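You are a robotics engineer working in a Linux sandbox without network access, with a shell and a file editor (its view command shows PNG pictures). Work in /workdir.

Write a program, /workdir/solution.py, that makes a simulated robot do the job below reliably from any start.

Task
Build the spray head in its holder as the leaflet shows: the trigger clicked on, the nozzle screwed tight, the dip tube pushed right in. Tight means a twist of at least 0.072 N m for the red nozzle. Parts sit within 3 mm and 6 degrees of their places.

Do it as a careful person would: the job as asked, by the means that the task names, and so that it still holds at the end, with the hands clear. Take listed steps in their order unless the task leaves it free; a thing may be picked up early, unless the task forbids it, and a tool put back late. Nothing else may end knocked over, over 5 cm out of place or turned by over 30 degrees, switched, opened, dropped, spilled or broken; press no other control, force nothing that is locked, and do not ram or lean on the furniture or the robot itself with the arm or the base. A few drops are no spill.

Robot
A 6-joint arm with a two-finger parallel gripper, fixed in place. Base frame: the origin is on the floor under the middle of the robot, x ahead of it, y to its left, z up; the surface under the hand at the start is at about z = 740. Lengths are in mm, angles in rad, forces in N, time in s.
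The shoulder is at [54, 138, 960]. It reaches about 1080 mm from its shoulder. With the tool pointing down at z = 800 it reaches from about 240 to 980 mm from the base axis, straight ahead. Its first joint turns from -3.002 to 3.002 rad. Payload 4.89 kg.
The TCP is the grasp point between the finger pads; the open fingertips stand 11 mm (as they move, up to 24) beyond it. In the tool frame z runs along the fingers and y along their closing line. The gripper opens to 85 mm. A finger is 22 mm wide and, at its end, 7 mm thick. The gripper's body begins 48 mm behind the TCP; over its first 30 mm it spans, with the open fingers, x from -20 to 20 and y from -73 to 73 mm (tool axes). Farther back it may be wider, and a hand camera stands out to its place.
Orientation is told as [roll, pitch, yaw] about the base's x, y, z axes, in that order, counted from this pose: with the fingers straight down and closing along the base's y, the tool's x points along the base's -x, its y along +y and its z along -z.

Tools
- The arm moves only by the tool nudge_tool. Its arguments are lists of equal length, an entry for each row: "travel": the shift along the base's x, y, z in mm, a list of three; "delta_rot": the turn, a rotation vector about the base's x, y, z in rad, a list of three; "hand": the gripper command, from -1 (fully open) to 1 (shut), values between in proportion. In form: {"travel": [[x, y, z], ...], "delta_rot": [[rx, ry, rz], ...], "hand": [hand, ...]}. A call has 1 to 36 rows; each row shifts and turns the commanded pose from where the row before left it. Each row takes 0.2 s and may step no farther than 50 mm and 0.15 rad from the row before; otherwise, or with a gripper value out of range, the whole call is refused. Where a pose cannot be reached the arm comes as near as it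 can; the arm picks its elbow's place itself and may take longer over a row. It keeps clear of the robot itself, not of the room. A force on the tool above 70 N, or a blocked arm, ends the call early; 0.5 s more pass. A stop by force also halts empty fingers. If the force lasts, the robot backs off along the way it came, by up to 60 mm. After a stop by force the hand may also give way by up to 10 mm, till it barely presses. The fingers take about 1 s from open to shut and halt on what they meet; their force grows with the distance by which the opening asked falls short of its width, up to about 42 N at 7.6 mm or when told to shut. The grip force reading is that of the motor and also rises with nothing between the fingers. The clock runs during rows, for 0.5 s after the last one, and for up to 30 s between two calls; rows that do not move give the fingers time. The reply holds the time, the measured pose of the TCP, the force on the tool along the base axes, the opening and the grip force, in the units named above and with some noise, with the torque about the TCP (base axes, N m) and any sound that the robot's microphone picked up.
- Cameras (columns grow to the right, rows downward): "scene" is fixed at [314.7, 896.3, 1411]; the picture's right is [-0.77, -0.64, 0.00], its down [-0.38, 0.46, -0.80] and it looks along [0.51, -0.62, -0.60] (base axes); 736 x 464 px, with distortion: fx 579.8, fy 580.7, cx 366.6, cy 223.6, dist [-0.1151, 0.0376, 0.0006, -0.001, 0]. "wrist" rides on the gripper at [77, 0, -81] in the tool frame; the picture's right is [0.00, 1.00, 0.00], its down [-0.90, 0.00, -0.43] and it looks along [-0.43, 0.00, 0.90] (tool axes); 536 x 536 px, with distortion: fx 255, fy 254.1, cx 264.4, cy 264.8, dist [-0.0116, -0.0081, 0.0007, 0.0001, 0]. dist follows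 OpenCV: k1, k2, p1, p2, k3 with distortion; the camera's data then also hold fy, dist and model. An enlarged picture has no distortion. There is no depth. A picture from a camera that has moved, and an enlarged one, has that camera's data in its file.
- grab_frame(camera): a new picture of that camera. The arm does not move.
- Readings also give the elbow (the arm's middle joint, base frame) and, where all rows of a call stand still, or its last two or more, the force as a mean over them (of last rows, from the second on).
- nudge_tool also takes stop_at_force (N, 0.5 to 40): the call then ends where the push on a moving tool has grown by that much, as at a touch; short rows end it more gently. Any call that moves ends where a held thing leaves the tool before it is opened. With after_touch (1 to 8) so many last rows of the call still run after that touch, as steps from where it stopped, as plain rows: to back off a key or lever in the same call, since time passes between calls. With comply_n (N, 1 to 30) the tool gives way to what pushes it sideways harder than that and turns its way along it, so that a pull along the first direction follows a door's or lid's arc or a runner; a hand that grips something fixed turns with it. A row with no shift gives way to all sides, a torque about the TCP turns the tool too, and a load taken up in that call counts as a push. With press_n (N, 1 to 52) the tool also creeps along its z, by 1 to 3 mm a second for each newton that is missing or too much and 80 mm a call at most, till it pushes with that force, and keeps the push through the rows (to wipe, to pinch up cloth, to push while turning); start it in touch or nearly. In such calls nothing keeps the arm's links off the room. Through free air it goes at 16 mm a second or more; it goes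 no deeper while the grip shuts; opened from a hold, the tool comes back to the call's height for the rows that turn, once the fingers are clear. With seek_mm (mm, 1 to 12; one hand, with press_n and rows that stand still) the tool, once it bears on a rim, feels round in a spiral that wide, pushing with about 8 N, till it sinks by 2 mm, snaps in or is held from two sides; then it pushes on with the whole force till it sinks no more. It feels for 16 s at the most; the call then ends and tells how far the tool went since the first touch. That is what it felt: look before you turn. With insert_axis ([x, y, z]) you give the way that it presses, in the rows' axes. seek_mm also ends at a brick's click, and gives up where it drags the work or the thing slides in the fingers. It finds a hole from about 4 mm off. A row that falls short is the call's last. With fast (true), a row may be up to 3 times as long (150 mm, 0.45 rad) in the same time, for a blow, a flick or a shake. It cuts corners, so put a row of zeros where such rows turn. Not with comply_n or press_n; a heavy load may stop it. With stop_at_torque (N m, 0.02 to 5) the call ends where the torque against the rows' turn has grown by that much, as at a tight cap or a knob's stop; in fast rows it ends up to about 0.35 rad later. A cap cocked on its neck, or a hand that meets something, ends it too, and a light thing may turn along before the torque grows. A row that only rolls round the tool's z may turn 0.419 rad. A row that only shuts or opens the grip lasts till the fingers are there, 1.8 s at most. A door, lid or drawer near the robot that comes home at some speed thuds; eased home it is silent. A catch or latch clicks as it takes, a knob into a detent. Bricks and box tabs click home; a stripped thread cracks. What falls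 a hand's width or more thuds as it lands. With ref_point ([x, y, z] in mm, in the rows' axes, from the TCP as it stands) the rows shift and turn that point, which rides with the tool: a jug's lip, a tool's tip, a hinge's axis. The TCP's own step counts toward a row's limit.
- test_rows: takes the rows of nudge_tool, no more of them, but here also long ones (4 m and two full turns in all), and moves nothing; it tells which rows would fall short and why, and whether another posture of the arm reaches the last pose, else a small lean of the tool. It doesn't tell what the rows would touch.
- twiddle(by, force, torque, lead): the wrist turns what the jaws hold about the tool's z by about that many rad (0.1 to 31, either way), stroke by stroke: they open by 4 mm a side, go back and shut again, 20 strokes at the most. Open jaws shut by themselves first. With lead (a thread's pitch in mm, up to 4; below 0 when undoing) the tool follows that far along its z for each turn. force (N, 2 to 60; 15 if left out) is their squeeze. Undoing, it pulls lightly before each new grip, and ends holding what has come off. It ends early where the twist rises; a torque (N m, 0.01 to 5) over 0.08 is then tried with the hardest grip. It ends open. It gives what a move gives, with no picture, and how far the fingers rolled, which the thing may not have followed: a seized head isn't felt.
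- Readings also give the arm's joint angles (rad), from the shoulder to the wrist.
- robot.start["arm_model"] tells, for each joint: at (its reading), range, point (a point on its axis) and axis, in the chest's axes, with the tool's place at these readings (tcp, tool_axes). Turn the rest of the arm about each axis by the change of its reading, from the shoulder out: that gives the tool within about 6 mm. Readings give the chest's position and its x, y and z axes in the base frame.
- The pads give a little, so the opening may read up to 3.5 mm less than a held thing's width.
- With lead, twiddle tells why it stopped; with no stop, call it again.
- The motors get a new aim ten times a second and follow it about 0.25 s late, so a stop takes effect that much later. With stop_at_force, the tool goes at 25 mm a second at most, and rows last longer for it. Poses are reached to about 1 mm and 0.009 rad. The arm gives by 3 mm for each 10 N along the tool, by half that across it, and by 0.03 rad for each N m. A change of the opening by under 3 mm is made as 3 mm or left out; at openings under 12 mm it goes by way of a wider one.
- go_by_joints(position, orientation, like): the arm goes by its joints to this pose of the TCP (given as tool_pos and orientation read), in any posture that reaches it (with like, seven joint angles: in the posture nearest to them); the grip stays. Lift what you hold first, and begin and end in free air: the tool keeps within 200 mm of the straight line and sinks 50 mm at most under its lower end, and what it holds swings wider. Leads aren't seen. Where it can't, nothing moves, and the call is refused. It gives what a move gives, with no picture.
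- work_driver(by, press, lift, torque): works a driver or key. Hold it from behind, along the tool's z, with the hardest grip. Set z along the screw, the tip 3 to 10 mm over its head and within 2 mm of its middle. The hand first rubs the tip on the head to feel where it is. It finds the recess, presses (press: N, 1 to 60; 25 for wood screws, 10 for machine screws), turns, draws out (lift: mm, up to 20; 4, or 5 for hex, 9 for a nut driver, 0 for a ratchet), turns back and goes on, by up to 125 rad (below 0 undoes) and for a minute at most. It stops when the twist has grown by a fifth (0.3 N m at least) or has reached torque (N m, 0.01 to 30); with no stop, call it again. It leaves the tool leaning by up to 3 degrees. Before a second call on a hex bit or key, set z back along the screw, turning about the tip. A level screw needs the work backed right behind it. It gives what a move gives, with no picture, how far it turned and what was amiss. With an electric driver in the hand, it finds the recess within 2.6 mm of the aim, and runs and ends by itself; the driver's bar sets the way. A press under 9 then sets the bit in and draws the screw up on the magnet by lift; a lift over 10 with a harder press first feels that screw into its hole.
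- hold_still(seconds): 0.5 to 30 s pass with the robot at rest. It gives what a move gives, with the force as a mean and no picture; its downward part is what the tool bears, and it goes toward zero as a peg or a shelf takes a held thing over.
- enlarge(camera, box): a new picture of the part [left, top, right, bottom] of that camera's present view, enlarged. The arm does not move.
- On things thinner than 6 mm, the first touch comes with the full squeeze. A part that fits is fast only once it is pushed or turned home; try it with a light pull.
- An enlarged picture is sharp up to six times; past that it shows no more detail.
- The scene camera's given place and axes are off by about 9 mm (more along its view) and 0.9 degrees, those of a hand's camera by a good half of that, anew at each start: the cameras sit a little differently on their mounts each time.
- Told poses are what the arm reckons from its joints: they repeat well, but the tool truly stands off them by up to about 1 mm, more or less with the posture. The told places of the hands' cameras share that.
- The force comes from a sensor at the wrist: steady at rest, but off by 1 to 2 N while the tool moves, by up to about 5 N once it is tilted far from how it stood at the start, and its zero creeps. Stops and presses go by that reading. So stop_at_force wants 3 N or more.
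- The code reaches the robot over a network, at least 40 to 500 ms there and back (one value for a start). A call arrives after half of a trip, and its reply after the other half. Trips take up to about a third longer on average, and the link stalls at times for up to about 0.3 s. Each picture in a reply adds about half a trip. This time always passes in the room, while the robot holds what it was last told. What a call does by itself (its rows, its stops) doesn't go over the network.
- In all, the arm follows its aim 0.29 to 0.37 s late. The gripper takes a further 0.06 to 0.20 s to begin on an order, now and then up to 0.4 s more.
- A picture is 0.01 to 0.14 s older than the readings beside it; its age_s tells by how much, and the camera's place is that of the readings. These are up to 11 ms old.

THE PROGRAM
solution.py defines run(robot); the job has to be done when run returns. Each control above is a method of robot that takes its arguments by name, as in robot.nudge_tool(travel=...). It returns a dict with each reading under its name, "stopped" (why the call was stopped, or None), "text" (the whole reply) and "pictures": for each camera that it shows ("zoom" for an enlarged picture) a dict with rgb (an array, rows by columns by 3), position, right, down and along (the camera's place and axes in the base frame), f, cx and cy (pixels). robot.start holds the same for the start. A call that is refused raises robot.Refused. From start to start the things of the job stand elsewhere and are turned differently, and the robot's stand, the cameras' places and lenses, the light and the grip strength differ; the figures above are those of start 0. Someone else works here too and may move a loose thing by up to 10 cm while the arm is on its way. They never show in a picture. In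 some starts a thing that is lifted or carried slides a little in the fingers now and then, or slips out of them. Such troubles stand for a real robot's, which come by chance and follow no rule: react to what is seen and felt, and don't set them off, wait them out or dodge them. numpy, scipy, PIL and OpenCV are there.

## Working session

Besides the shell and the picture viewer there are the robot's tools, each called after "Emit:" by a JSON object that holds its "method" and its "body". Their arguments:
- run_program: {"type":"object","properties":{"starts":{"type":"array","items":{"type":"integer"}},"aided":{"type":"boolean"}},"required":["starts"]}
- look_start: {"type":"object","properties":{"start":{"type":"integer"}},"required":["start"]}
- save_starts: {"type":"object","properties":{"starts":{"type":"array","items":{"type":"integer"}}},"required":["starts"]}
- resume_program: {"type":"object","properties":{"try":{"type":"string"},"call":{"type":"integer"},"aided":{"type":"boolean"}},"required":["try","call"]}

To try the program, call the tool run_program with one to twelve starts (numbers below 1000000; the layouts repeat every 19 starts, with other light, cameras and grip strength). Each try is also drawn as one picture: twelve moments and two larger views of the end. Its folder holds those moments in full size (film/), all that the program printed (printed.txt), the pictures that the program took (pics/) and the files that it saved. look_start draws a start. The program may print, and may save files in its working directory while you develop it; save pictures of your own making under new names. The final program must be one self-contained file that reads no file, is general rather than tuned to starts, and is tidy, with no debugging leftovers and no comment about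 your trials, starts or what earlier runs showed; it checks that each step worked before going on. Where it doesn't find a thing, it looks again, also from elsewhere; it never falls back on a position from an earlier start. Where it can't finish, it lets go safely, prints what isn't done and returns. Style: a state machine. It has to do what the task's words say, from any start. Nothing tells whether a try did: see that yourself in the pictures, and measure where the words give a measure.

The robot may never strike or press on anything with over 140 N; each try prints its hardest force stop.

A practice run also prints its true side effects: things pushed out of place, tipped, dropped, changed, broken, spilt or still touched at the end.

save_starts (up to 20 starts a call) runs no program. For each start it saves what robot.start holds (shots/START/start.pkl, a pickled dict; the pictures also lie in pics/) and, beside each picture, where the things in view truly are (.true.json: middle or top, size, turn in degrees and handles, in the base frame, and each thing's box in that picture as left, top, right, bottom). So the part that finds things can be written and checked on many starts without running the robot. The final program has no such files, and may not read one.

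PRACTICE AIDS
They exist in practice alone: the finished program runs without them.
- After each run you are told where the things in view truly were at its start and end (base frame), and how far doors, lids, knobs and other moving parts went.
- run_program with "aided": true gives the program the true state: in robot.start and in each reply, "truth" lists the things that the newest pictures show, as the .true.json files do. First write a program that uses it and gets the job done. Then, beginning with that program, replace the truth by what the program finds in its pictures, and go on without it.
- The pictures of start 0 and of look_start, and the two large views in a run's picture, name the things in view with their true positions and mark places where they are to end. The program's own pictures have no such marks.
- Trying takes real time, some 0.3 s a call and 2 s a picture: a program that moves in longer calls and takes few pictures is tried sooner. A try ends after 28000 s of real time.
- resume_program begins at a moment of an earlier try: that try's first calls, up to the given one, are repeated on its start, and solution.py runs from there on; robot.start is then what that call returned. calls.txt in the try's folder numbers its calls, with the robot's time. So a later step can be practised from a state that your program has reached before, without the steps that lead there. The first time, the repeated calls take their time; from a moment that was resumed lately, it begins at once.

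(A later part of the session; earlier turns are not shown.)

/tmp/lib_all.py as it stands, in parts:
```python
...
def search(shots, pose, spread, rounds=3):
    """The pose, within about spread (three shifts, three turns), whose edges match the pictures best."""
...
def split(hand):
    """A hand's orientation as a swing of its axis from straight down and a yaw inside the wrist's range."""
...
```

```bash
cd /workdir && sed -n '/HOOK dropped trigger/,$p' runs/037_start125/debug.txt | cut -c1-240 | head -32; echo; sed -n '/HOOK dropped spring/,$p' runs/037_start130/debug.txt | grep -v "STATE\|survey" | cut -c1-240 | head -70; ls runs/037_start125/ov*trigger* runs/037_start130/ov*piston* runs/037_start130/ov*spring*
```

```text
[216] HOOK dropped trigger 0.99 [660.7 342.4 945.3] 0.0 TRUE [648.0, 300.0, 823.0] yaw -104.0 tilt 45
[216] setback: the part has left the fingers
[216] STATE recover trigger t=384 cpu=77
[217] STATE inspect trigger t=384 cpu=77
[224] base 0.783 [-0.38 -0.15 -0.  ] 0.003
[224] AFTER trigger 0.399 0.283 [-2.23 -0.18] [-0.59] 0.025 False TRUE [648.0, 300.0, 823.0] yaw -104.0 tilt 45 TRUE [652.0, 314.0, 809.0] yaw -106.0 tilt 0
[230] base 0.695 [ 0.17 -0.06 -0.  ] -0.005
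[230] AFTER trigger 0.33 0.228 [3.67 0.4 ] [-1.19] 0.023 False TRUE [648.0, 300.0, 823.0] yaw -104.0 tilt 45 TRUE [652.0, 314.0, 809.0] yaw -106.0 tilt 0
[230] setback: the trigger is not in its place
[230] STATE find trigger t=406 cpu=82
[232]   scan trigger ['0.44+0.43@[617. 279.]', '0.43+0.37@[671. 257.]', '0.42+0.31@[675. 260.]', '0.39+0.37@[616. 275.]', '0.39+0.68@[679. 308.]'] TRUE [648.0, 300.0, 823.0] yaw -104.0 tilt 45
[237] study holder [] 0.884 [637.93 263.29 748.7 ] x->-105.6 z[-0.  0.  1.] middle [637.93 263.29 771.6 ] TRUE [637.0, 264.0, 772.0] yaw -106.0 tilt 0
[239]   scan trigger ['0.30+0.32@[637. 290.]'] TRUE [648.0, 300.0, 823.0] yaw -104.0 tilt 45
[244]   examine ['-0.20(0.56/1.0/29)', '-0.19(0.49/-0.8/23)', '-0.19(0.46/-1.0/50)', '-0.47(0.28/-0.5/35)', '-0.37(0.34/0.7/23)', '-1.84(0.12/0.0/-7)']
[244] study trigger [] 0.456 [652.74 327.06 816.1 ] x->-103.0 z[-0.012 -0.255 -0.967] middle [647.98 303.44 806.87] TRUE [648.0, 300.0, 823.0] yaw -104.0 tilt 45
[244] setback: what looked like the trigger is something else
[244] STATE recover trigger t=430 cpu=92
[245] STATE find trigger t=436 cpu=92
[245] STATE survey trigger t=436 cpu=92
[257]   scan trigger ['0.51+0.43@[714. 312.]', '0.46+0.32@[710. 291.]', '0.43+0.46@[696. 292.]', '0.43+0.28@[706. 290.]', '0.42+0.57@[697. 294.]'] TRUE [648.0, 300.0, 823.0] yaw -104.0 tilt 45
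[257] survey {'board': array([612., 271., 759.]), 'leaflet': array([938., 262., 873.]), 'holder': array([638., 263., 772.]), 'tube': array([497., 163., 754.]), 'nozzle': array([763.,  -9., 750.]), 'pin': array([666.,  54., 759.]), 'body': a
[257] STATE find trigger t=450 cpu=97
[259]   scan trigger ['0.35+0.50@[626. 311.]', '0.34+0.40@[631. 338.]', '0.33+0.56@[629. 333.]', '0.31+0.31@[600. 255.]', '0.37+0.31@[629. 289.]'] TRUE [648.0, 300.0, 823.0] yaw -104.0 tilt 45
[264]   examine ['-0.26(0.49/0.9/20)', '-0.32(0.42/0.9/15)', '-0.46(0.31/-0.5/11)', '-0.39(0.35/-0.5/13)', '-0.33(0.38/0.5/17)', '-3.05(0.55/-0.1/-16)', '-3.15(0.45/0.3/-15)']
[264] study trigger [] 0.487 [643.14 304.29 779.7 ] x->78.2 z[ 0.108 -0.505  0.857] middle [648.51 314.72 802.68] TRUE [648.0, 300.0, 823.0] yaw -104.0 tilt 45
[264] setback: what looked like the trigger is something else
[264] STATE recover trigger t=464 cpu=103
[265] STATE find trigger t=471 cpu=103
[265] STATE survey trigger t=471 cpu=103
[277]   scan trigger ['0.46+0.60@[690. 324.]', '0.46+0.45@[624. 357.]', '0.45+0.50@[700. 325.]', '0.44+0.58@[703. 341.]', '0.44+0.38@[627. 348.]'] TRUE [648.0, 300.0, 823.0] yaw -104.0 tilt 45
[277] survey {'board': array([613., 272., 759.]), 'leaflet': array([1330.,  715.,  873.]), 'holder': array([638., 263., 772.]), 'tube': array([497., 163., 754.]), 'nozzle': array([763.,  -9., 750.]), 'pin': array([666.,  54., 759.]), 'body'
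[277] STATE find trigger t=488 cpu=110

[174] HOOK dropped spring 0.73 [614.2 207.9 906.7] 0.0 TRUE [613.0, 208.0, 764.0] yaw -95.0 tilt 0
[174] setback: the part has left the fingers
[178]   scan spring [] TRUE [613.0, 208.0, 764.0] yaw -95.0 tilt 0
[180]   scan spring [] TRUE [613.0, 208.0, 764.0] yaw -95.0 tilt 0
[187]   examine ['0.07(0.68/-0.9/3)', '-0.16(0.57/0.7/11)', '0.07(0.69/0.9/8)', '-0.18(0.57/0.3/12)', '0.08(0.73/1.0/2)', '0.05(0.74/1.0/3)', '-0.62(0.00/0.0/-3)']
[187] study spring [] 0.732 [611.97 210.73 749.79] x->58.0 z[ 0.099 -0.167  0.981] middle [612.64 209.59 756.46] TRUE [613.0, 208.0, 764.0] yaw -95.0 tilt 0
[187] setback: there is no room to grip the spring
[200]   scan spring ['0.28+0.23@[728. -47.]', '0.28+0.20@[728. -46.]', '0.27+0.23@[730. -49.]', '0.27+0.27@[731. -49.]'] TRUE [613.0, 208.0, 764.0] yaw -95.0 tilt 0
[200] setback: the spring is not to be seen
[213]   scan spring ['0.34+0.54@[732. -51.]', '0.34+0.36@[736. -51.]', '0.32+0.51@[508. 439.]', '0.32+0.69@[732. -56.]', '0.32+0.61@[733. -55.]'] TRUE [613.0, 208.0, 764.0] yaw -95.0 tilt 0
[215]   scan spring ['0.28+0.54@[730.   5.]', '0.28+0.58@[730.   5.]'] TRUE [613.0, 208.0, 764.0] yaw -95.0 tilt 0
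[222]   examine ['-5.75(0.15/0.1/-2)', '-6.17(0.35/-0.3/-9)', '-5.56(0.26/0.7/-1)', '-6.10(0.40/0.1/-8)', '-6.00(0.39/0.7/-7)', '-5.51(0.29/0.2/0)', '-5.45(0.35/-0.2/-1)']
[222] study spring ['nozzle'] 0.353 [723.54  10.94 756.8 ] x->56.0 z[-0.197 -0.956 -0.216] middle [722.2    4.44 755.33] TRUE [613.0, 208.0, 764.0] yaw -95.0 tilt 0
[222] setback: what looked like the spring is something else
[235]   scan spring ['0.50+0.58@[422.  64.]', '0.50+0.62@[422.  63.]', '0.54+0.63@[431. 632.]', '0.54+0.73@[431. 632.]', '0.28+0.45@[693. 309.]'] TRUE [613.0, 208.0, 764.0] yaw -95.0 tilt 0
[237]   scan spring [] TRUE [613.0, 208.0, 764.0] yaw -95.0 tilt 0
[239]   scan spring ['0.41+0.52@[415. 697.]', '0.41+0.47@[415. 697.]', '0.36+0.68@[383. 692.]', '0.36+0.64@[383. 692.]', '0.26+0.52@[411. 697.]'] TRUE [613.0, 208.0, 764.0] yaw -95.0 tilt 0
[244]   examine ['-1.07(0.17/0.9/22)', '-1.06(0.23/-0.0/22)', '-0.90(0.63/-0.0/33)', '-0.94(0.40/0.1/14)', '-1.03(0.21/0.5/13)', '-3.42(0.28/0.1/-6)', '-3.44(0.30/-0.1/-6)']
[244] study spring [] 0.629 [376.62 735.48 778.38] x->-106.2 z[ 0.96  -0.279 -0.   ] middle [383.15 733.58 778.38] TRUE [613.0, 208.0, 764.0] yaw -95.0 tilt 0
[244] plan False 5 4.194 20.2 [397.43 729.44 798.84] x->163.8 z[-0.679  0.197 -0.707] 9.874 [543.45 500.33 770.36] x->-150.0 z[ 0.612  0.354 -0.707]
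[247] confirm spring False 0.11 [-1.5  -0.05  0.  ] 0.027
[247] setback: the spring has moved
[252]   scan spring [] TRUE [613.0, 208.0, 764.0] yaw -95.0 tilt 0
[254]   scan spring ['0.57+0.22@[413. 677.]', '0.57+0.21@[413. 677.]', '0.53+0.19@[413. 679.]', '0.53+0.21@[413. 677.]', '0.45+0.29@[407. 703.]'] TRUE [613.0, 208.0, 764.0] yaw -95.0 tilt 0
[256]   scan spring [] TRUE [613.0, 208.0, 764.0] yaw -95.0 tilt 0
[256] setback: the spring is not where it was
[269]   scan spring ['0.26+0.27@[728. -47.]', '0.26+0.19@[731. -46.]', '0.29+0.73@[618. 211.]', '0.27+0.73@[617. 209.]', '0.27+0.71@[617. 208.]'] TRUE [613.0, 208.0, 764.0] yaw -95.0 tilt 0
[271]   scan spring ['0.28+0.59@[576. 190.]', '0.26+0.63@[576. 189.]', '0.26+0.64@[574. 189.]', '0.26+0.79@[577. 192.]', '0.26+0.59@[575. 190.]'] TRUE [613.0, 208.0, 764.0] yaw -95.0 tilt 0
[276]   examine ['-0.58(0.00/-0.4/8)', '-1.16(0.27/0.6/1)', '-0.55(0.00/-0.5/2)', '-0.60(0.00/0.6/7)', '-0.56(0.00/-0.1/5)', '-1.29(0.00/0.1/-3)', '-1.03(0.83/-0.1/-2)']
[276] study spring [] 0.0 [581.64 198.71 760.61] x->3.0 z[-0.716 -0.461 -0.525] middle [576.78 195.58 757.04] TRUE [613.0, 208.0, 764.0] yaw -95.0 tilt 0
[276] setback: what looked like the spring is something else
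[289]   scan spring ['0.38+0.54@[733. -51.]', '0.38+0.23@[734. -49.]', '0.30+0.39@[728. -52.]', '0.29+0.71@[620. 241.]', '0.29+0.73@[621. 241.]'] TRUE [613.0, 208.0, 764.0] yaw -95.0 tilt 0
[291]   scan spring ['0.26+0.67@[613. 208.]', '0.26+0.68@[613. 208.]', '0.25+0.93@[613. 208.]'] TRUE [613.0, 208.0, 764.0] yaw -95.0 tilt 0
[296]   examine ['-0.04(0.69/0.6/5)', '-0.17(0.57/-0.2/10)', '-0.15(0.62/-0.5/7)', '0.01(0.65/-0.8/9)', '-0.08(0.59/0.2/10)', '-0.05(0.73/1.0/1)', '-0.07(0.73/1.0/-0)']
[296] study spring [] 0.655 [613.77 207.41 772.21] x->34.3 z[-0.16   0.521 -0.839] middle [612.68 210.95 766.5 ] TRUE [613.0, 208.0, 764.0] yaw -95.0 tilt 0
[296] plan False 4 -2.082 16.7 [623.35 195.94 782.81] x->168.0 z[-0.442  0.612 -0.656] 12.384 [686.26 159.26 778.7 ] x->-180.0 z[-0.343  0.    -0.939]
[299] confirm spring False 0.71 [-0.13 -0.92  0.  ] -0.0
[299] line up [-0.13 -0.92 -0.  ] [ 0. -0. -0.]
[304] gripped 0.0 of 11.2 short 0.538 standoff 19 [ 7.4 -9.7  9.4] [0.1, 0.21, 0.15]
[305] setback: the spring is not between the fingers
[310]   scan spring [] TRUE [613.0, 209.0, 764.0] yaw -90.0 tilt 0
[312]   scan spring [] TRUE [613.0, 209.0, 764.0] yaw -90.0 tilt 0
[319]   examine ['-0.15(0.48/0.8/15)', '-0.18(0.52/-0.6/12)', '-0.11(0.62/0.2/12)', '-0.09(0.54/0.9/13)', '0.08(0.70/0.9/8)', '-0.65(0.00/-0.0/3)', '-0.46(0.84/-0.0/-1)']
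[319] study spring [] 0.695 [614.01 213.82 758.14] x->-72.0 z[-0.034 -0.342  0.939] middle [613.78 211.5  764.52] TRUE [613.0, 209.0, 764.0] yaw -90.0 tilt 0
[319] plan False 2 -1.925 16.7 [617.75 197.6  785.85] x->131.2 z[ 0.034  0.342 -0.939] 11.716 [685.58 159.26 780.15] x->180.0 z[ 0.  0. -1.]
[322] confirm spring False 0.68 [-0.45  0.16  0.  ] -0.0
[322] line up [-0.45  0.16 -0.  ] [ 0. -0. -0.]
[326] gripped 11.9 of 11.2 short 0.0 standoff 19 [-0.2 -0.6  1.7] [0.06, -0.06, 0.01]
[330]   stopped: stopped in row 11: the force on the tool changed by as much as was asked; the commanded pose now lies on the row's line, as far along as the tool got
[332] put down [-0.38  0.32  1.05]
[342]   examine ['0.31(0.74/1.0/-1)', '0.31(0.74/-1.0/-1)', '0.33(0.77/1.0/-1)', '0.34(0.78/1.0/-1)']
[342] study spring [] 0.776 [683.09 160.42 748.7 ] x->-2.7 z[-0.  0.  1.] middle [683.09 160.42 755.5 ] TRUE [682.0, 159.0, 756.0] yaw -43.0 tilt 0
[342] plan True 0 6.993 20.2 [683.09 160.42 780.15] x->-178.4 z[ 0. -0. -1.] 2.838 [ 0.   -0.   31.45] x->157.8 z[-0.  0. -1.]
[345] confirm spring False 0.76 [-0.35 -0.48 -0.  ] -0.0
[345] line up [-0.35 -0.48 -0.  ] [ 0. -0. -0.]
[349] gripped 11.6 of 11.2 short 0.0 standoff 15 [-0.1 -0.7  0.8] [0.09, -0.03, 0.0]
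[351] in hand spring 0.65 [-1.49 -0.24 -0.  ] [-0.  0.  0.]
[351] in hand spring 0.68 [-0.24 -0.21 -0.06] [-0.01 -0.11  0.  ]
[354] in hand spring 0.63 [ 0.89 -0.08  0.  ] [-0.01  0.    0.  ]
[354] in hand spring 0.72 [ 1.13 -0.01  0.1 ] [-0.01 -0.1   0.  ]
[355] confirm body True 0.85 [ 0.    0.11 -0.  ] -0.0
[355] line up [ 0.74  0.76 -0.01] [-0.01 -0.    0.  ]
[358] insert 0 0 0 out 17.736 [-0.2 -0.3  0.3]
[367] base 0.699 [-0.21  0.05  0.  ] -0.004
[367] AFTER spring 0.643 0.629 [0.66 0.92] [0.34] 0.025 False TRUE [586.0, 229.0, 800.0] yaw -30.0 tilt 0 TRUE [587.0, 229.0, 809.0] yaw 38.0 tilt 0
[376]   examine ['-0.00(0.88/-1.0/-4)', '0.52(0.92/1.0/1)', '0.51(0.91/1.0/1)', '0.51(0.91/1.0/1)']
[376] study piston ['tube'] 0.919 [493.13 187.78 748.7 ] x->-53.8 z[ 0. -0.  1.] middle [493.13 187.78 760.5 ] TRUE [493.0, 187.0, 761.0] yaw 160.0 tilt 0
[376] plan True 0 6.96 24.2 [493.13 187.78 786.03] x->-177.6 z[-0.  0. -1.] 4.409 [-0.    0.   37.33] x->172.8 z[ 0. -0. -1.]
[379] confirm piston False 0.81 [ 0.68 -0.24  0.  ] 0.0
[379] line up [ 0.68 -0.24  0.  ] [ 0. -0.  0.]
runs/037_start125/ov028_203_trigger.jpg
runs/037_start125/ov029_206_confirmtrigger.jpg
runs/037_start125/ov030_212_handtrigger.jpg
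runs/037_start125/ov031_224_aftertrigger.jpg
runs/037_start125/ov032_230_aftertrigger.jpg
runs/037_start125/ov034_244_trigger.jpg
runs/037_start125/ov035_264_trigger.jpg
runs/037_start125/ov036_284_trigger.jpg
runs/037_start125/ov037_304_trigger.jpg
runs/037_start125/ov038_326_trigger.jpg
runs/037_start125/ov039_346_trigger.jpg
runs/037_start125/ov040_366_trigger.jpg
runs/037_start125/ov041_388_trigger.jpg
runs/037_start125/ov042_408_trigger.jpg
runs/037_start125/ov043_428_trigger.jpg
runs/037_start125/ov044_450_trigger.jpg
runs/037_start125/ov045_470_trigger.jpg
runs/037_start125/ov046_490_trigger.jpg
runs/037_start130/ov014_113_spring.jpg
runs/037_start130/ov015_116_confirmspring.jpg
runs/037_start130/ov016_136_spring.jpg
runs/037_start130/ov017_139_confirmspring.jpg
runs/037_start130/ov018_159_spring.jpg
runs/037_start130/ov019_162_confirmspring.jpg
runs/037_start130/ov020_164_confirmspring.jpg
runs/037_start130/ov021_170_handspring.jpg
runs/037_start130/ov022_187_spring.jpg
runs/037_start130/ov023_222_spring.jpg
runs/037_start130/ov024_244_spring.jpg
runs/037_start130/ov025_247_confirmspring.jpg
runs/037_start130/ov026_276_spring.jpg
runs/037_start130/ov027_296_spring.jpg
runs/037_start130/ov028_299_confirmspring.jpg
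runs/037_start130/ov029_319_spring.jpg
runs/037_start130/ov030_322_confirmspring.jpg
runs/037_start130/ov031_342_spring.jpg
runs/037_start130/ov032_345_confirmspring.jpg
runs/037_start130/ov033_351_handspring.jpg
runs/037_start130/ov034_354_handspring.jpg
runs/037_start130/ov036_367_afterspring.jpg
runs/037_start130/ov037_376_piston.jpg
runs/037_start130/ov038_379_confirmpiston.jpg
runs/037_start130/ov039_385_handpiston.jpg
runs/037_start130/ov040_400_piston.jpg
runs/037_start130/ov041_422_piston.jpg
runs/037_start130/ov042_457_piston.jpg
runs/037_start130/ov043_477_piston.jpg
runs/037_start130/ov044_510_piston.jpg
runs/037_start130/ov045_530_piston.jpg
runs/037_start130/ov046_563_piston.jpg
runs/037_start130/ov047_585_piston.jpg
runs/037_start130/ov048_620_piston.jpg
runs/037_start130/ov049_642_piston.jpg
```

```bash
cd /workdir && python3 - <<'EOF'
import cv2,numpy as np
ims=[cv2.imread(f) for f in ['runs/037_start125/ov031_224_aftertrigger.jpg','runs/037_start130/ov022_187_spring.jpg','runs/037_start130/ov040_400_piston.jpg']]
cv2.imwrite('/tmp/a.jpg',np.vstack(ims))
import glob,re,pickle
bad=0;n=0
for d in sorted(glob.glob('runs/0[23]*')):
    try: L=pickle.load(open(d+'/log.pkl','rb'))
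    except Exception: continue
    T=[t['centre'] for x in L for t in x[2].get('truth') or [] if t['name']=='leaflet']
    if not T: continue
    errs=[]
    for l in open(d+'/debug.txt'):
        if '] survey {' in l:
            m=re.search(r"'leaflet': array\(\[([^\]]*)\]",l)
            errs.append(round(np.linalg.norm(np.array([float(v) for v in m.group(1).split(',')])-T[0])) if m else None)
    n+=1
    if any(e is None or e>25 for e in errs): print(d,errs)
print(n)
EOF
sed -n '/HOOK dropped piston/,$p' runs/037_start130/debug.txt | cut -c1-200 | head -12
```

```text
[389] HOOK dropped piston 0.77 [566.  220.9 939.1] 0.0 TRUE [566.0, 215.0, 857.0] yaw -175.0 tilt 17
[389] setback: the part has left the fingers
[389] STATE recover piston t=801 cpu=223
[390] STATE find piston t=802 cpu=223
[393]   scan piston [] TRUE [566.0, 215.0, 857.0] yaw -175.0 tilt 17
[395]   scan piston ['0.44+0.58@[618. 170.]', '0.43+0.44@[617. 169.]'] TRUE [566.0, 215.0, 857.0] yaw -175.0 tilt 17
[400]   examine ['-0.93(0.17/-0.3/48)', '-1.63(0.17/0.1/29)', '-4.04(0.07/-0.1/14)', '-4.02(0.06/0.0/13)', '-4.07(0.03/-0.1/9)', '-4.05(0.04/0.1/2)', '-3.99(0.03/-0.0/-0)']
[400] study piston [] 0.175 [591.32 202.4  809.63] x->149.7 z[-0.256 -0.921 -0.292] middle [588.3  191.53 806.18] TRUE [566.0, 215.0, 857.0] yaw -175.0 tilt 17
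[400] setback: what looked like the piston is something else
[400] STATE recover piston t=816 cpu=228
[401] STATE find piston t=823 cpu=228
[401] STATE survey piston t=823 cpu=228Traceback (most recent call last):
  File "<stdin>", line 12, in <module>
FileNotFoundError: [Errno 2] No such file or directory: 'runs/020_start21/debug.txt'
```

View /tmp/a.jpg

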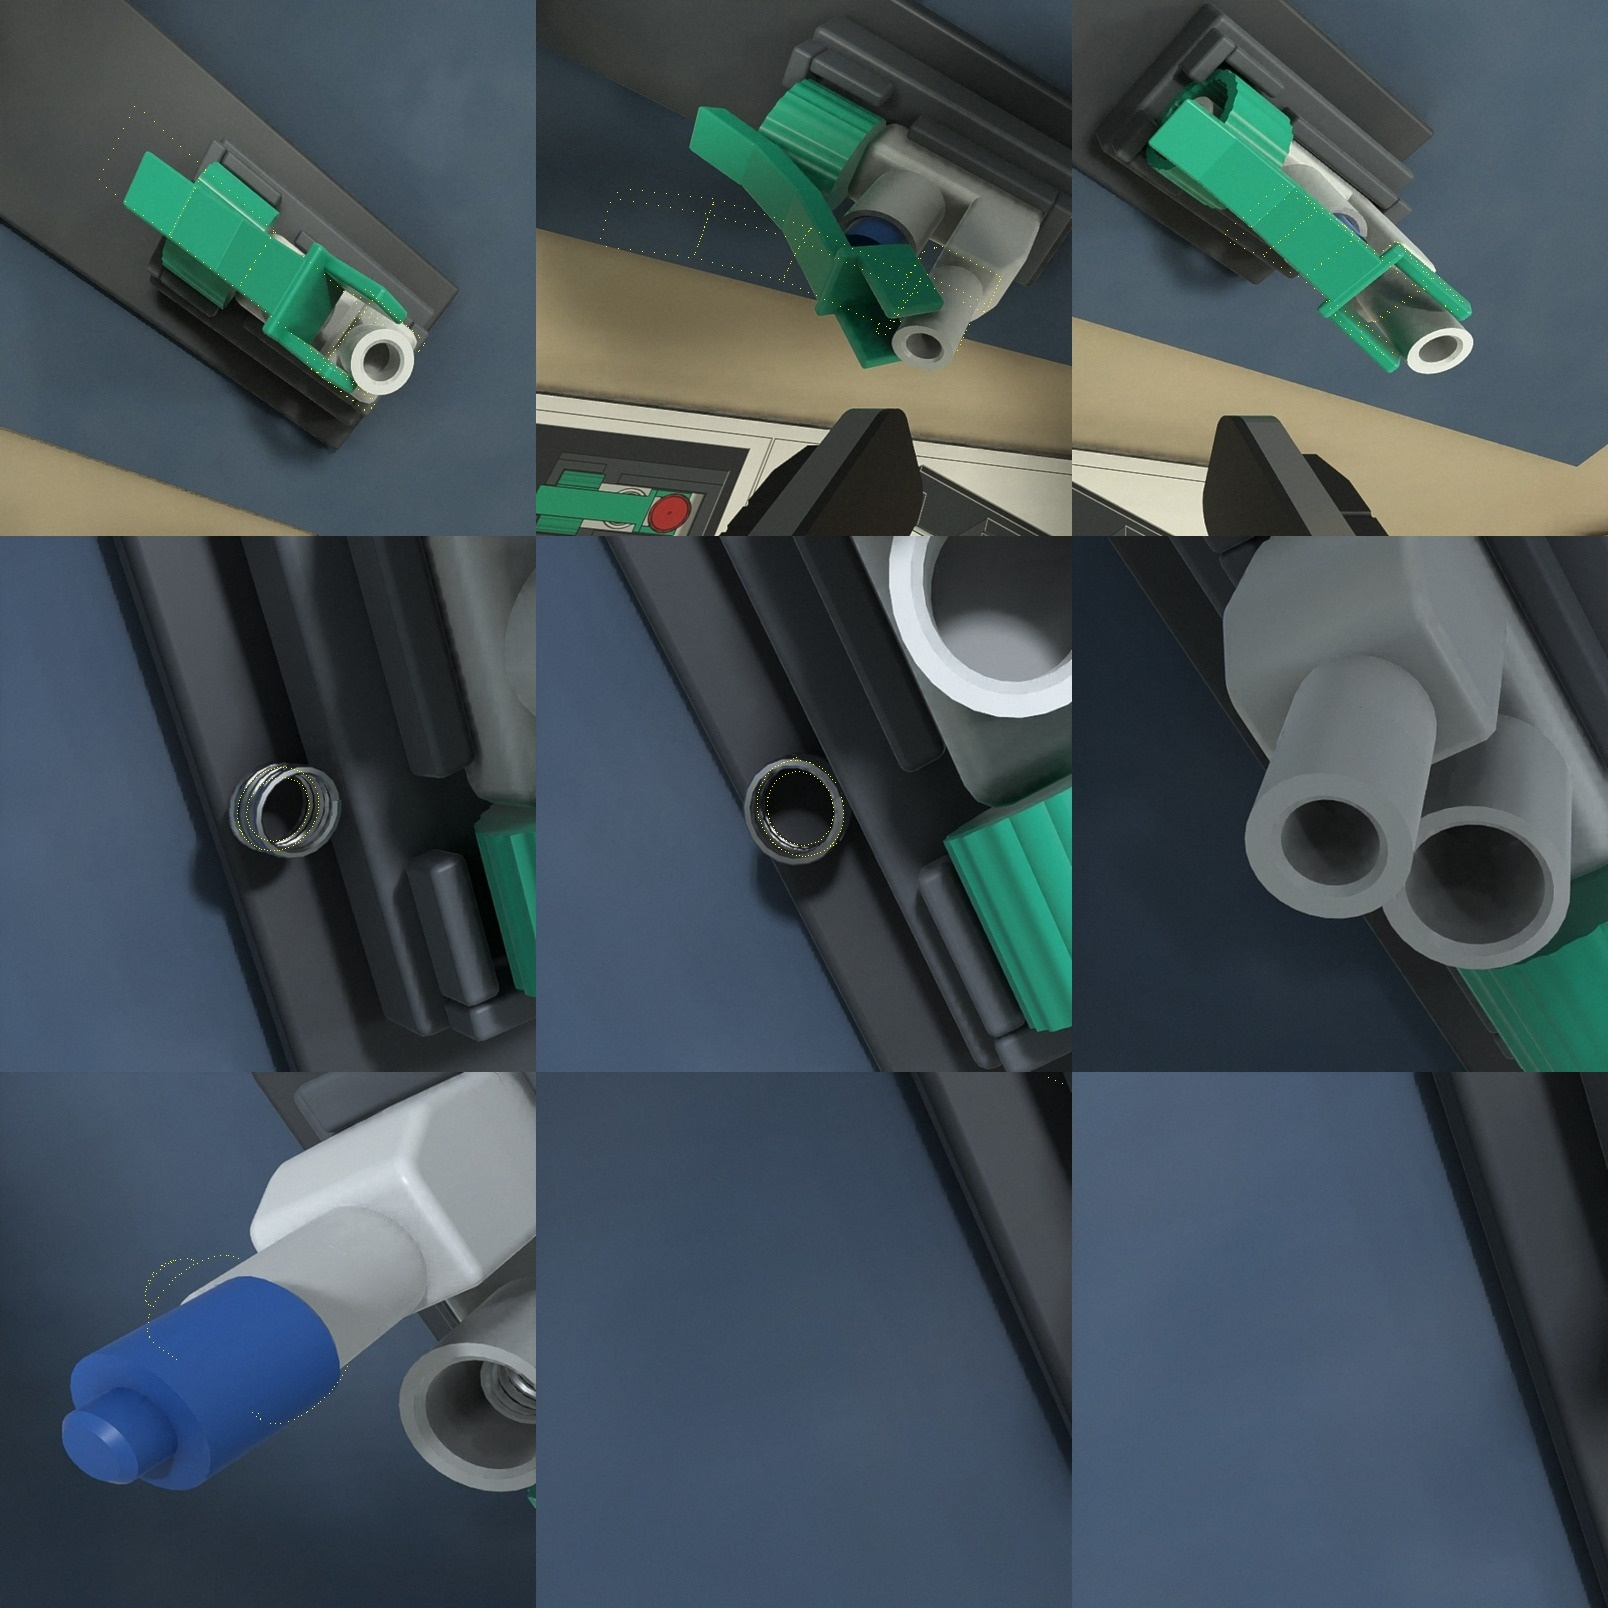

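```bash
cd /workdir && cat dev/slips.py; python3 dev/slips.py 2>&1 | tail -70; python3 - <<'EOF'
import glob,re,pickle,os,numpy as np
n=0
for d in sorted(glob.glob('runs/0[23]*')):
    if not os.path.exists(d+'/debug.txt') or not os.path.exists(d+'/log.pkl'): continue
    L=pickle.load(open(d+'/log.pkl','rb'))
    T=[t['centre'] for x in L for t in x[2].get('truth') or [] if t['name']=='leaflet']
    if not T: continue
    errs=[]
    for l in open(d+'/debug.txt'):
        if '] survey {' in l:
            m=re.search(r"'leaflet': array\(\[([^\]]*)\]",l)
            errs.append(round(np.linalg.norm(np.array([float(v) for v in m.group(1).split(',')])-T[0])) if m else None)
    n+=1
    if any(e is None or e>25 for e in errs): print(d,errs)
print(n)
EOF
```

```text
import pickle,glob,re,os,sys,numpy as np
np.set_printoptions(precision=0,suppress=True,linewidth=200)
for d in sorted(sum([glob.glob(f'/workdir/runs/{a}*') for a in sys.argv[1:]],[])):
    try: L=pickle.load(open(d+'/log.pkl','rb'))
    except Exception: continue
    for n,(name,k,r) in enumerate(L):
        if 'left the tool' in str(r.get('stopped')):
            prev={}
            for x in L[:n]:
                for t in x[2].get('truth') or []: prev[t['name'].split()[-1]]=t
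            tp=np.array([x[2]['tool_pos'] for x in L[:n] if 'tool_pos' in x[2]][-1])
            if not prev: continue
            part=min((p for p in prev if p not in('board','holder','leaflet')),key=lambda p:np.linalg.norm(np.array(prev[p]['centre'])-tp)-25*(p=='tube'))
            seq=[t for x in L[n:n+8] for t in x[2].get('truth') or [] if t['name'].split()[-1]==part]
            row=int(re.search(r'row (\d+)',r['stopped'])[1]) if 'row' in r['stopped'] else 0
            tr=np.array(k['travel']); v=tr[min(max(row-2,0),len(tr)-1)]*5
            p=np.array(r['tool_pos'])
            print(os.path.basename(d),n,part,'row',row,'/',len(tr),'tcp',p,'v',v,'end',seq[-1]['centre'] if seq else None,'tilt',seq[-1]['tilt'] if seq else None,'dist %.0f'%np.linalg.norm((np.array(seq[-1]['centre'])-p)[:2]) if seq else '')
runs/027_start71 [65]
runs/027_start72 [4, 201, 4]
runs/027_start77 [3, 4, 649, 3, 4, 649, 3, 4, 647, 3, 4, 651, 3]
runs/037_start125 [3, 5, 602, 3, 4, 602, 3, 4, 602, 44, 46, 588, 45]
runs/037_start130 [3, 4, 594, 2, 4, 595, 619, 4, 594, 2, 3, 596, 621, 4, 596, 2, 3, 596, 623]
94
```

```bash
cd /workdir && python3 dev/slips.py 02 03 2>&1 | cut -c1-170 | tail -70
```

```text
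022_start41 40 body row 20 / 29 tcp [590. 465. 851.] v [  0. -41.   6.] end [617.0, 488.0, 785.0] tilt 0 dist 35
022_start42 105 piston row 8 / 20 tcp [747. 185. 895.] v [0. 0. 0.] end [763.0, 177.0, 753.0] tilt 53 dist 18
022_start44 73 spring row 4 / 17 tcp [611.  44. 854.] v [ 0.  0. 70.] end [611.0, 44.0, 756.0] tilt 0 dist 0
022_start46 111 piston row 6 / 15 tcp [584. 240. 841.] v [59. 92. 26.] end [557.0, 198.0, 761.0] tilt 0 dist 50
022_start46 542 tube row 11 / 18 tcp [569. 290. 884.] v [ -24. -133.    0.] end [578.0, 309.0, 754.0] tilt 3 dist 21
022_start48 197 trigger row 5 / 13 tcp [489. 496. 834.] v [ -15. -105.   46.] end [495.0, 513.0, 765.0] tilt 1 dist 18
022_start48 324 nozzle row 6 / 10 tcp [493. 446. 870.] v [ -47. -168.   71.] end [496.0, 511.0, 759.0] tilt 90 dist 65
023_start42 299 tube row 6 / 6 tcp [677. 544. 799.] v [ 0.  0. 25.] end [654.0, 532.0, 754.0] tilt 2 dist 26
023_start46 145 trigger row 4 / 11 tcp [636. 512. 824.] v [0. 0. 0.] end [630.0, 502.0, 757.0] tilt 21 dist 11
023_start50 371 tube row 5 / 20 tcp [583. 126. 863.] v [ 0.  0. 69.] end [603.0, 130.0, 753.0] tilt 3 dist 21
023_start50 388 tube row 6 / 6 tcp [576. 127. 798.] v [ 0.  0. 25.] end [599.0, 130.0, 753.0] tilt 3 dist 23
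023_start51 158 trigger row 18 / 36 tcp [546. 508. 868.] v [  9. -25.  10.] end [557.0, 522.0, 757.0] tilt 21 dist 18
023_start53 267 tube row 11 / 12 tcp [529. 415. 816.] v [  0.   0. -42.] end [533.0, 366.0, 754.0] tilt 8 dist 49
024_start41 363 tube row 25 / 36 tcp [558. 234. 889.] v [19. 20.  0.] end [523.0, 217.0, 759.0] tilt 9 dist 39
024_start52 279 pin row 1 / 1 tcp [617. 141. 790.] v [0. 0. 0.] end [616.0, 148.0, 753.0] tilt 90 dist 7
024_start55 254 pin row 1 / 1 tcp [646. 217. 793.] v [0. 0. 0.] end [648.0, 225.0, 759.0] tilt 0 dist 8
024_start57 274 tube row 6 / 6 tcp [729. 468. 801.] v [ 0.  0. 25.] end [708.0, 456.0, 754.0] tilt 2 dist 24
024_start58 268 tube row 10 / 32 tcp [503. 143. 840.] v [-2. 90.  0.] end [76.0, 401.0, 5.0] tilt 117 dist 499
025_start60 81 body row 7 / 10 tcp [566. 479. 832.] v [-52. 186. -43.] end [657.0, 436.0, 764.0] tilt 92 dist 100
025_start61 45 body row 3 / 17 tcp [690. 606. 854.] v [ 0.  0. 20.] end [705.0, 625.0, 785.0] tilt 0 dist 24
025_start61 152 tube row 1 / 1 tcp [511. 169. 777.] v [0. 0. 0.] end [517.0, 158.0, 752.0] tilt 0 dist 13
025_start62 374 trigger row 7 / 21 tcp [570. 498. 815.] v [-1.  9.  0.] end [572.0, 492.0, 759.0] tilt 90 dist 6
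025_start63 66 body row 6 / 9 tcp [614. 446. 838.] v [-96. 131. -48.] end [631.0, 379.0, 785.0] tilt 105 dist 70
025_start64 70 body row 20 / 21 tcp [695. 515. 906.] v [ 0.  0. 19.] end [672.0, 520.0, 785.0] tilt 0 dist 24
025_start65 109 body row 7 / 10 tcp [699. 209. 842.] v [ -38. -154.  -56.] end [729.0, 300.0, 790.0] tilt 48 dist 96
026_start61 9 trigger row 7 / 10 tcp [587. 590. 826.] v [-108.  138.    0.] end [598.0, 552.0, 756.0] tilt 168 dist 39
026_start61 225 tube row 6 / 6 tcp [484. 162. 798.] v [ 0.  0. 25.] end [517.0, 157.0, 752.0] tilt 23 dist 34
027_start71 235 spring row 1 / 1 tcp [815. 180. 784.] v [0. 0. 0.] end [801.0, 180.0, 755.0] tilt 90 dist 14
028_start78 120 piston row 8 / 20 tcp [796. 264. 853.] v [-49.  36.  35.] end [813.0, 251.0, 761.0] tilt 0 dist 21
028_start78 285 tube row 16 / 28 tcp [686. 291. 854.] v [ 59. 154.  34.] end [650.0, 252.0, 754.0] tilt 97 dist 53
028_start78 305 tube row 18 / 27 tcp [701. 339. 879.] v [ 25.  62. 100.] end [678.0, 341.0, 754.0] tilt 138 dist 24
028_start79 111 spring row 36 / 36 tcp [491. 316. 816.] v [-51.   0.  -1.] end [514.0, 346.0, 756.0] tilt 0 dist 38
028_start79 248 pin row 14 / 15 tcp [594. 393. 919.] v [0. 0. 0.] end [667.0, 466.0, 753.0] tilt 90 dist 103
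028_start85 101 spring row 20 / 20 tcp [632. 121. 795.] v [  0.   0. -52.] end [631.0, 127.0, 755.0] tilt 90 dist 6
028_start85 349 tube row 24 / 36 tcp [649. 226. 855.] v [23. 45. 10.] end [612.0, 200.0, 754.0] tilt 18 dist 45
028_start91 50 body row 7 / 12 tcp [624. 198. 861.] v [0. 0. 0.] end [758.0, 265.0, 784.0] tilt 113 dist 149
028_start91 232 body row 13 / 28 tcp [616. 280. 849.] v [12. 73. 11.] end [654.0, 256.0, 836.0] tilt 1 dist 45
028_start91 576 tube row 19 / 21 tcp [655. 539. 785.] v [  0.   0. -15.] end [638.0, 535.0, 754.0] tilt 63 dist 18
029_start91 291 tube row 15 / 35 tcp [593. 271. 839.] v [16.  9.  0.] end [578.0, 272.0, 759.0] tilt 69 dist 15
030_start109 318 nozzle row 12 / 19 tcp [708. 322. 877.] v [-81. 159.  47.] end [723.0, 241.0, 759.0] tilt 90 dist 82
030_start110 266 tube row 16 / 16 tcp [540. 304. 807.] v [  0.   0. -50.] end [559.0, 276.0, 754.0] tilt 67 dist 34
030_start95 188 pin row 9 / 9 tcp [711. 282. 919.] v [-34.  41.   0.] end [710.0, 387.0, 753.0] tilt 90 dist 105
032_start200 404 tube row 1 / 2 tcp [592. 294. 853.] v [2. 6. 1.] end [615.0, 290.0, 760.0] tilt 113 dist 23
032_start210 236 pin row 20 / 26 tcp [632. 236. 875.] v [ 1.  0. -5.] end [631.0, 236.0, 841.0] tilt 0 dist 1
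032_start210 261 nozzle row 8 / 12 tcp [662. 172. 893.] v [-76. 159.  75.] end [675.0, 110.0, 759.0] tilt 89 dist 64
035_start113 217 piston row 15 / 24 tcp [579. 332. 826.] v [-4. 30. -4.] end [585.0, 318.0, 761.0] tilt 0 dist 15
035_start117 311 trigger row 29 / 32 tcp [488. 423. 856.] v [0. 0. 0.] end [475.0, 398.0, 757.0] tilt 21 dist 28
035_start118 314 tube row 10 / 27 tcp [516. 276. 894.] v [ 53. 187.   0.] end [529.0, 224.0, 752.0] tilt 23 dist 54
035_start118 356 tube row 6 / 6 tcp [627. 514. 799.] v [ 0.  0. 25.] end [607.0, 505.0, 754.0] tilt 13 dist 22
035_start121 662 nozzle row 4 / 17 tcp [838. 171. 821.] v [-20. 141.   0.] end [838.0, 144.0, 760.0] tilt 0 dist 27
037_start133 41 body row 21 / 36 tcp [778. 418. 866.] v [-22. -47.   0.] end [765.0, 467.0, 788.0] tilt 90 dist 51
037_start133 153 spring row 6 / 14 tcp [817. 167. 821.] v [0. 0. 0.] end [817.0, 129.0, 756.0] tilt 180 dist 38
037_start133 339 trigger row 11 / 16 tcp [721. 440. 845.] v [ -2. -59.  26.] end [715.0, 493.0, 757.0] tilt 21 dist 54
```

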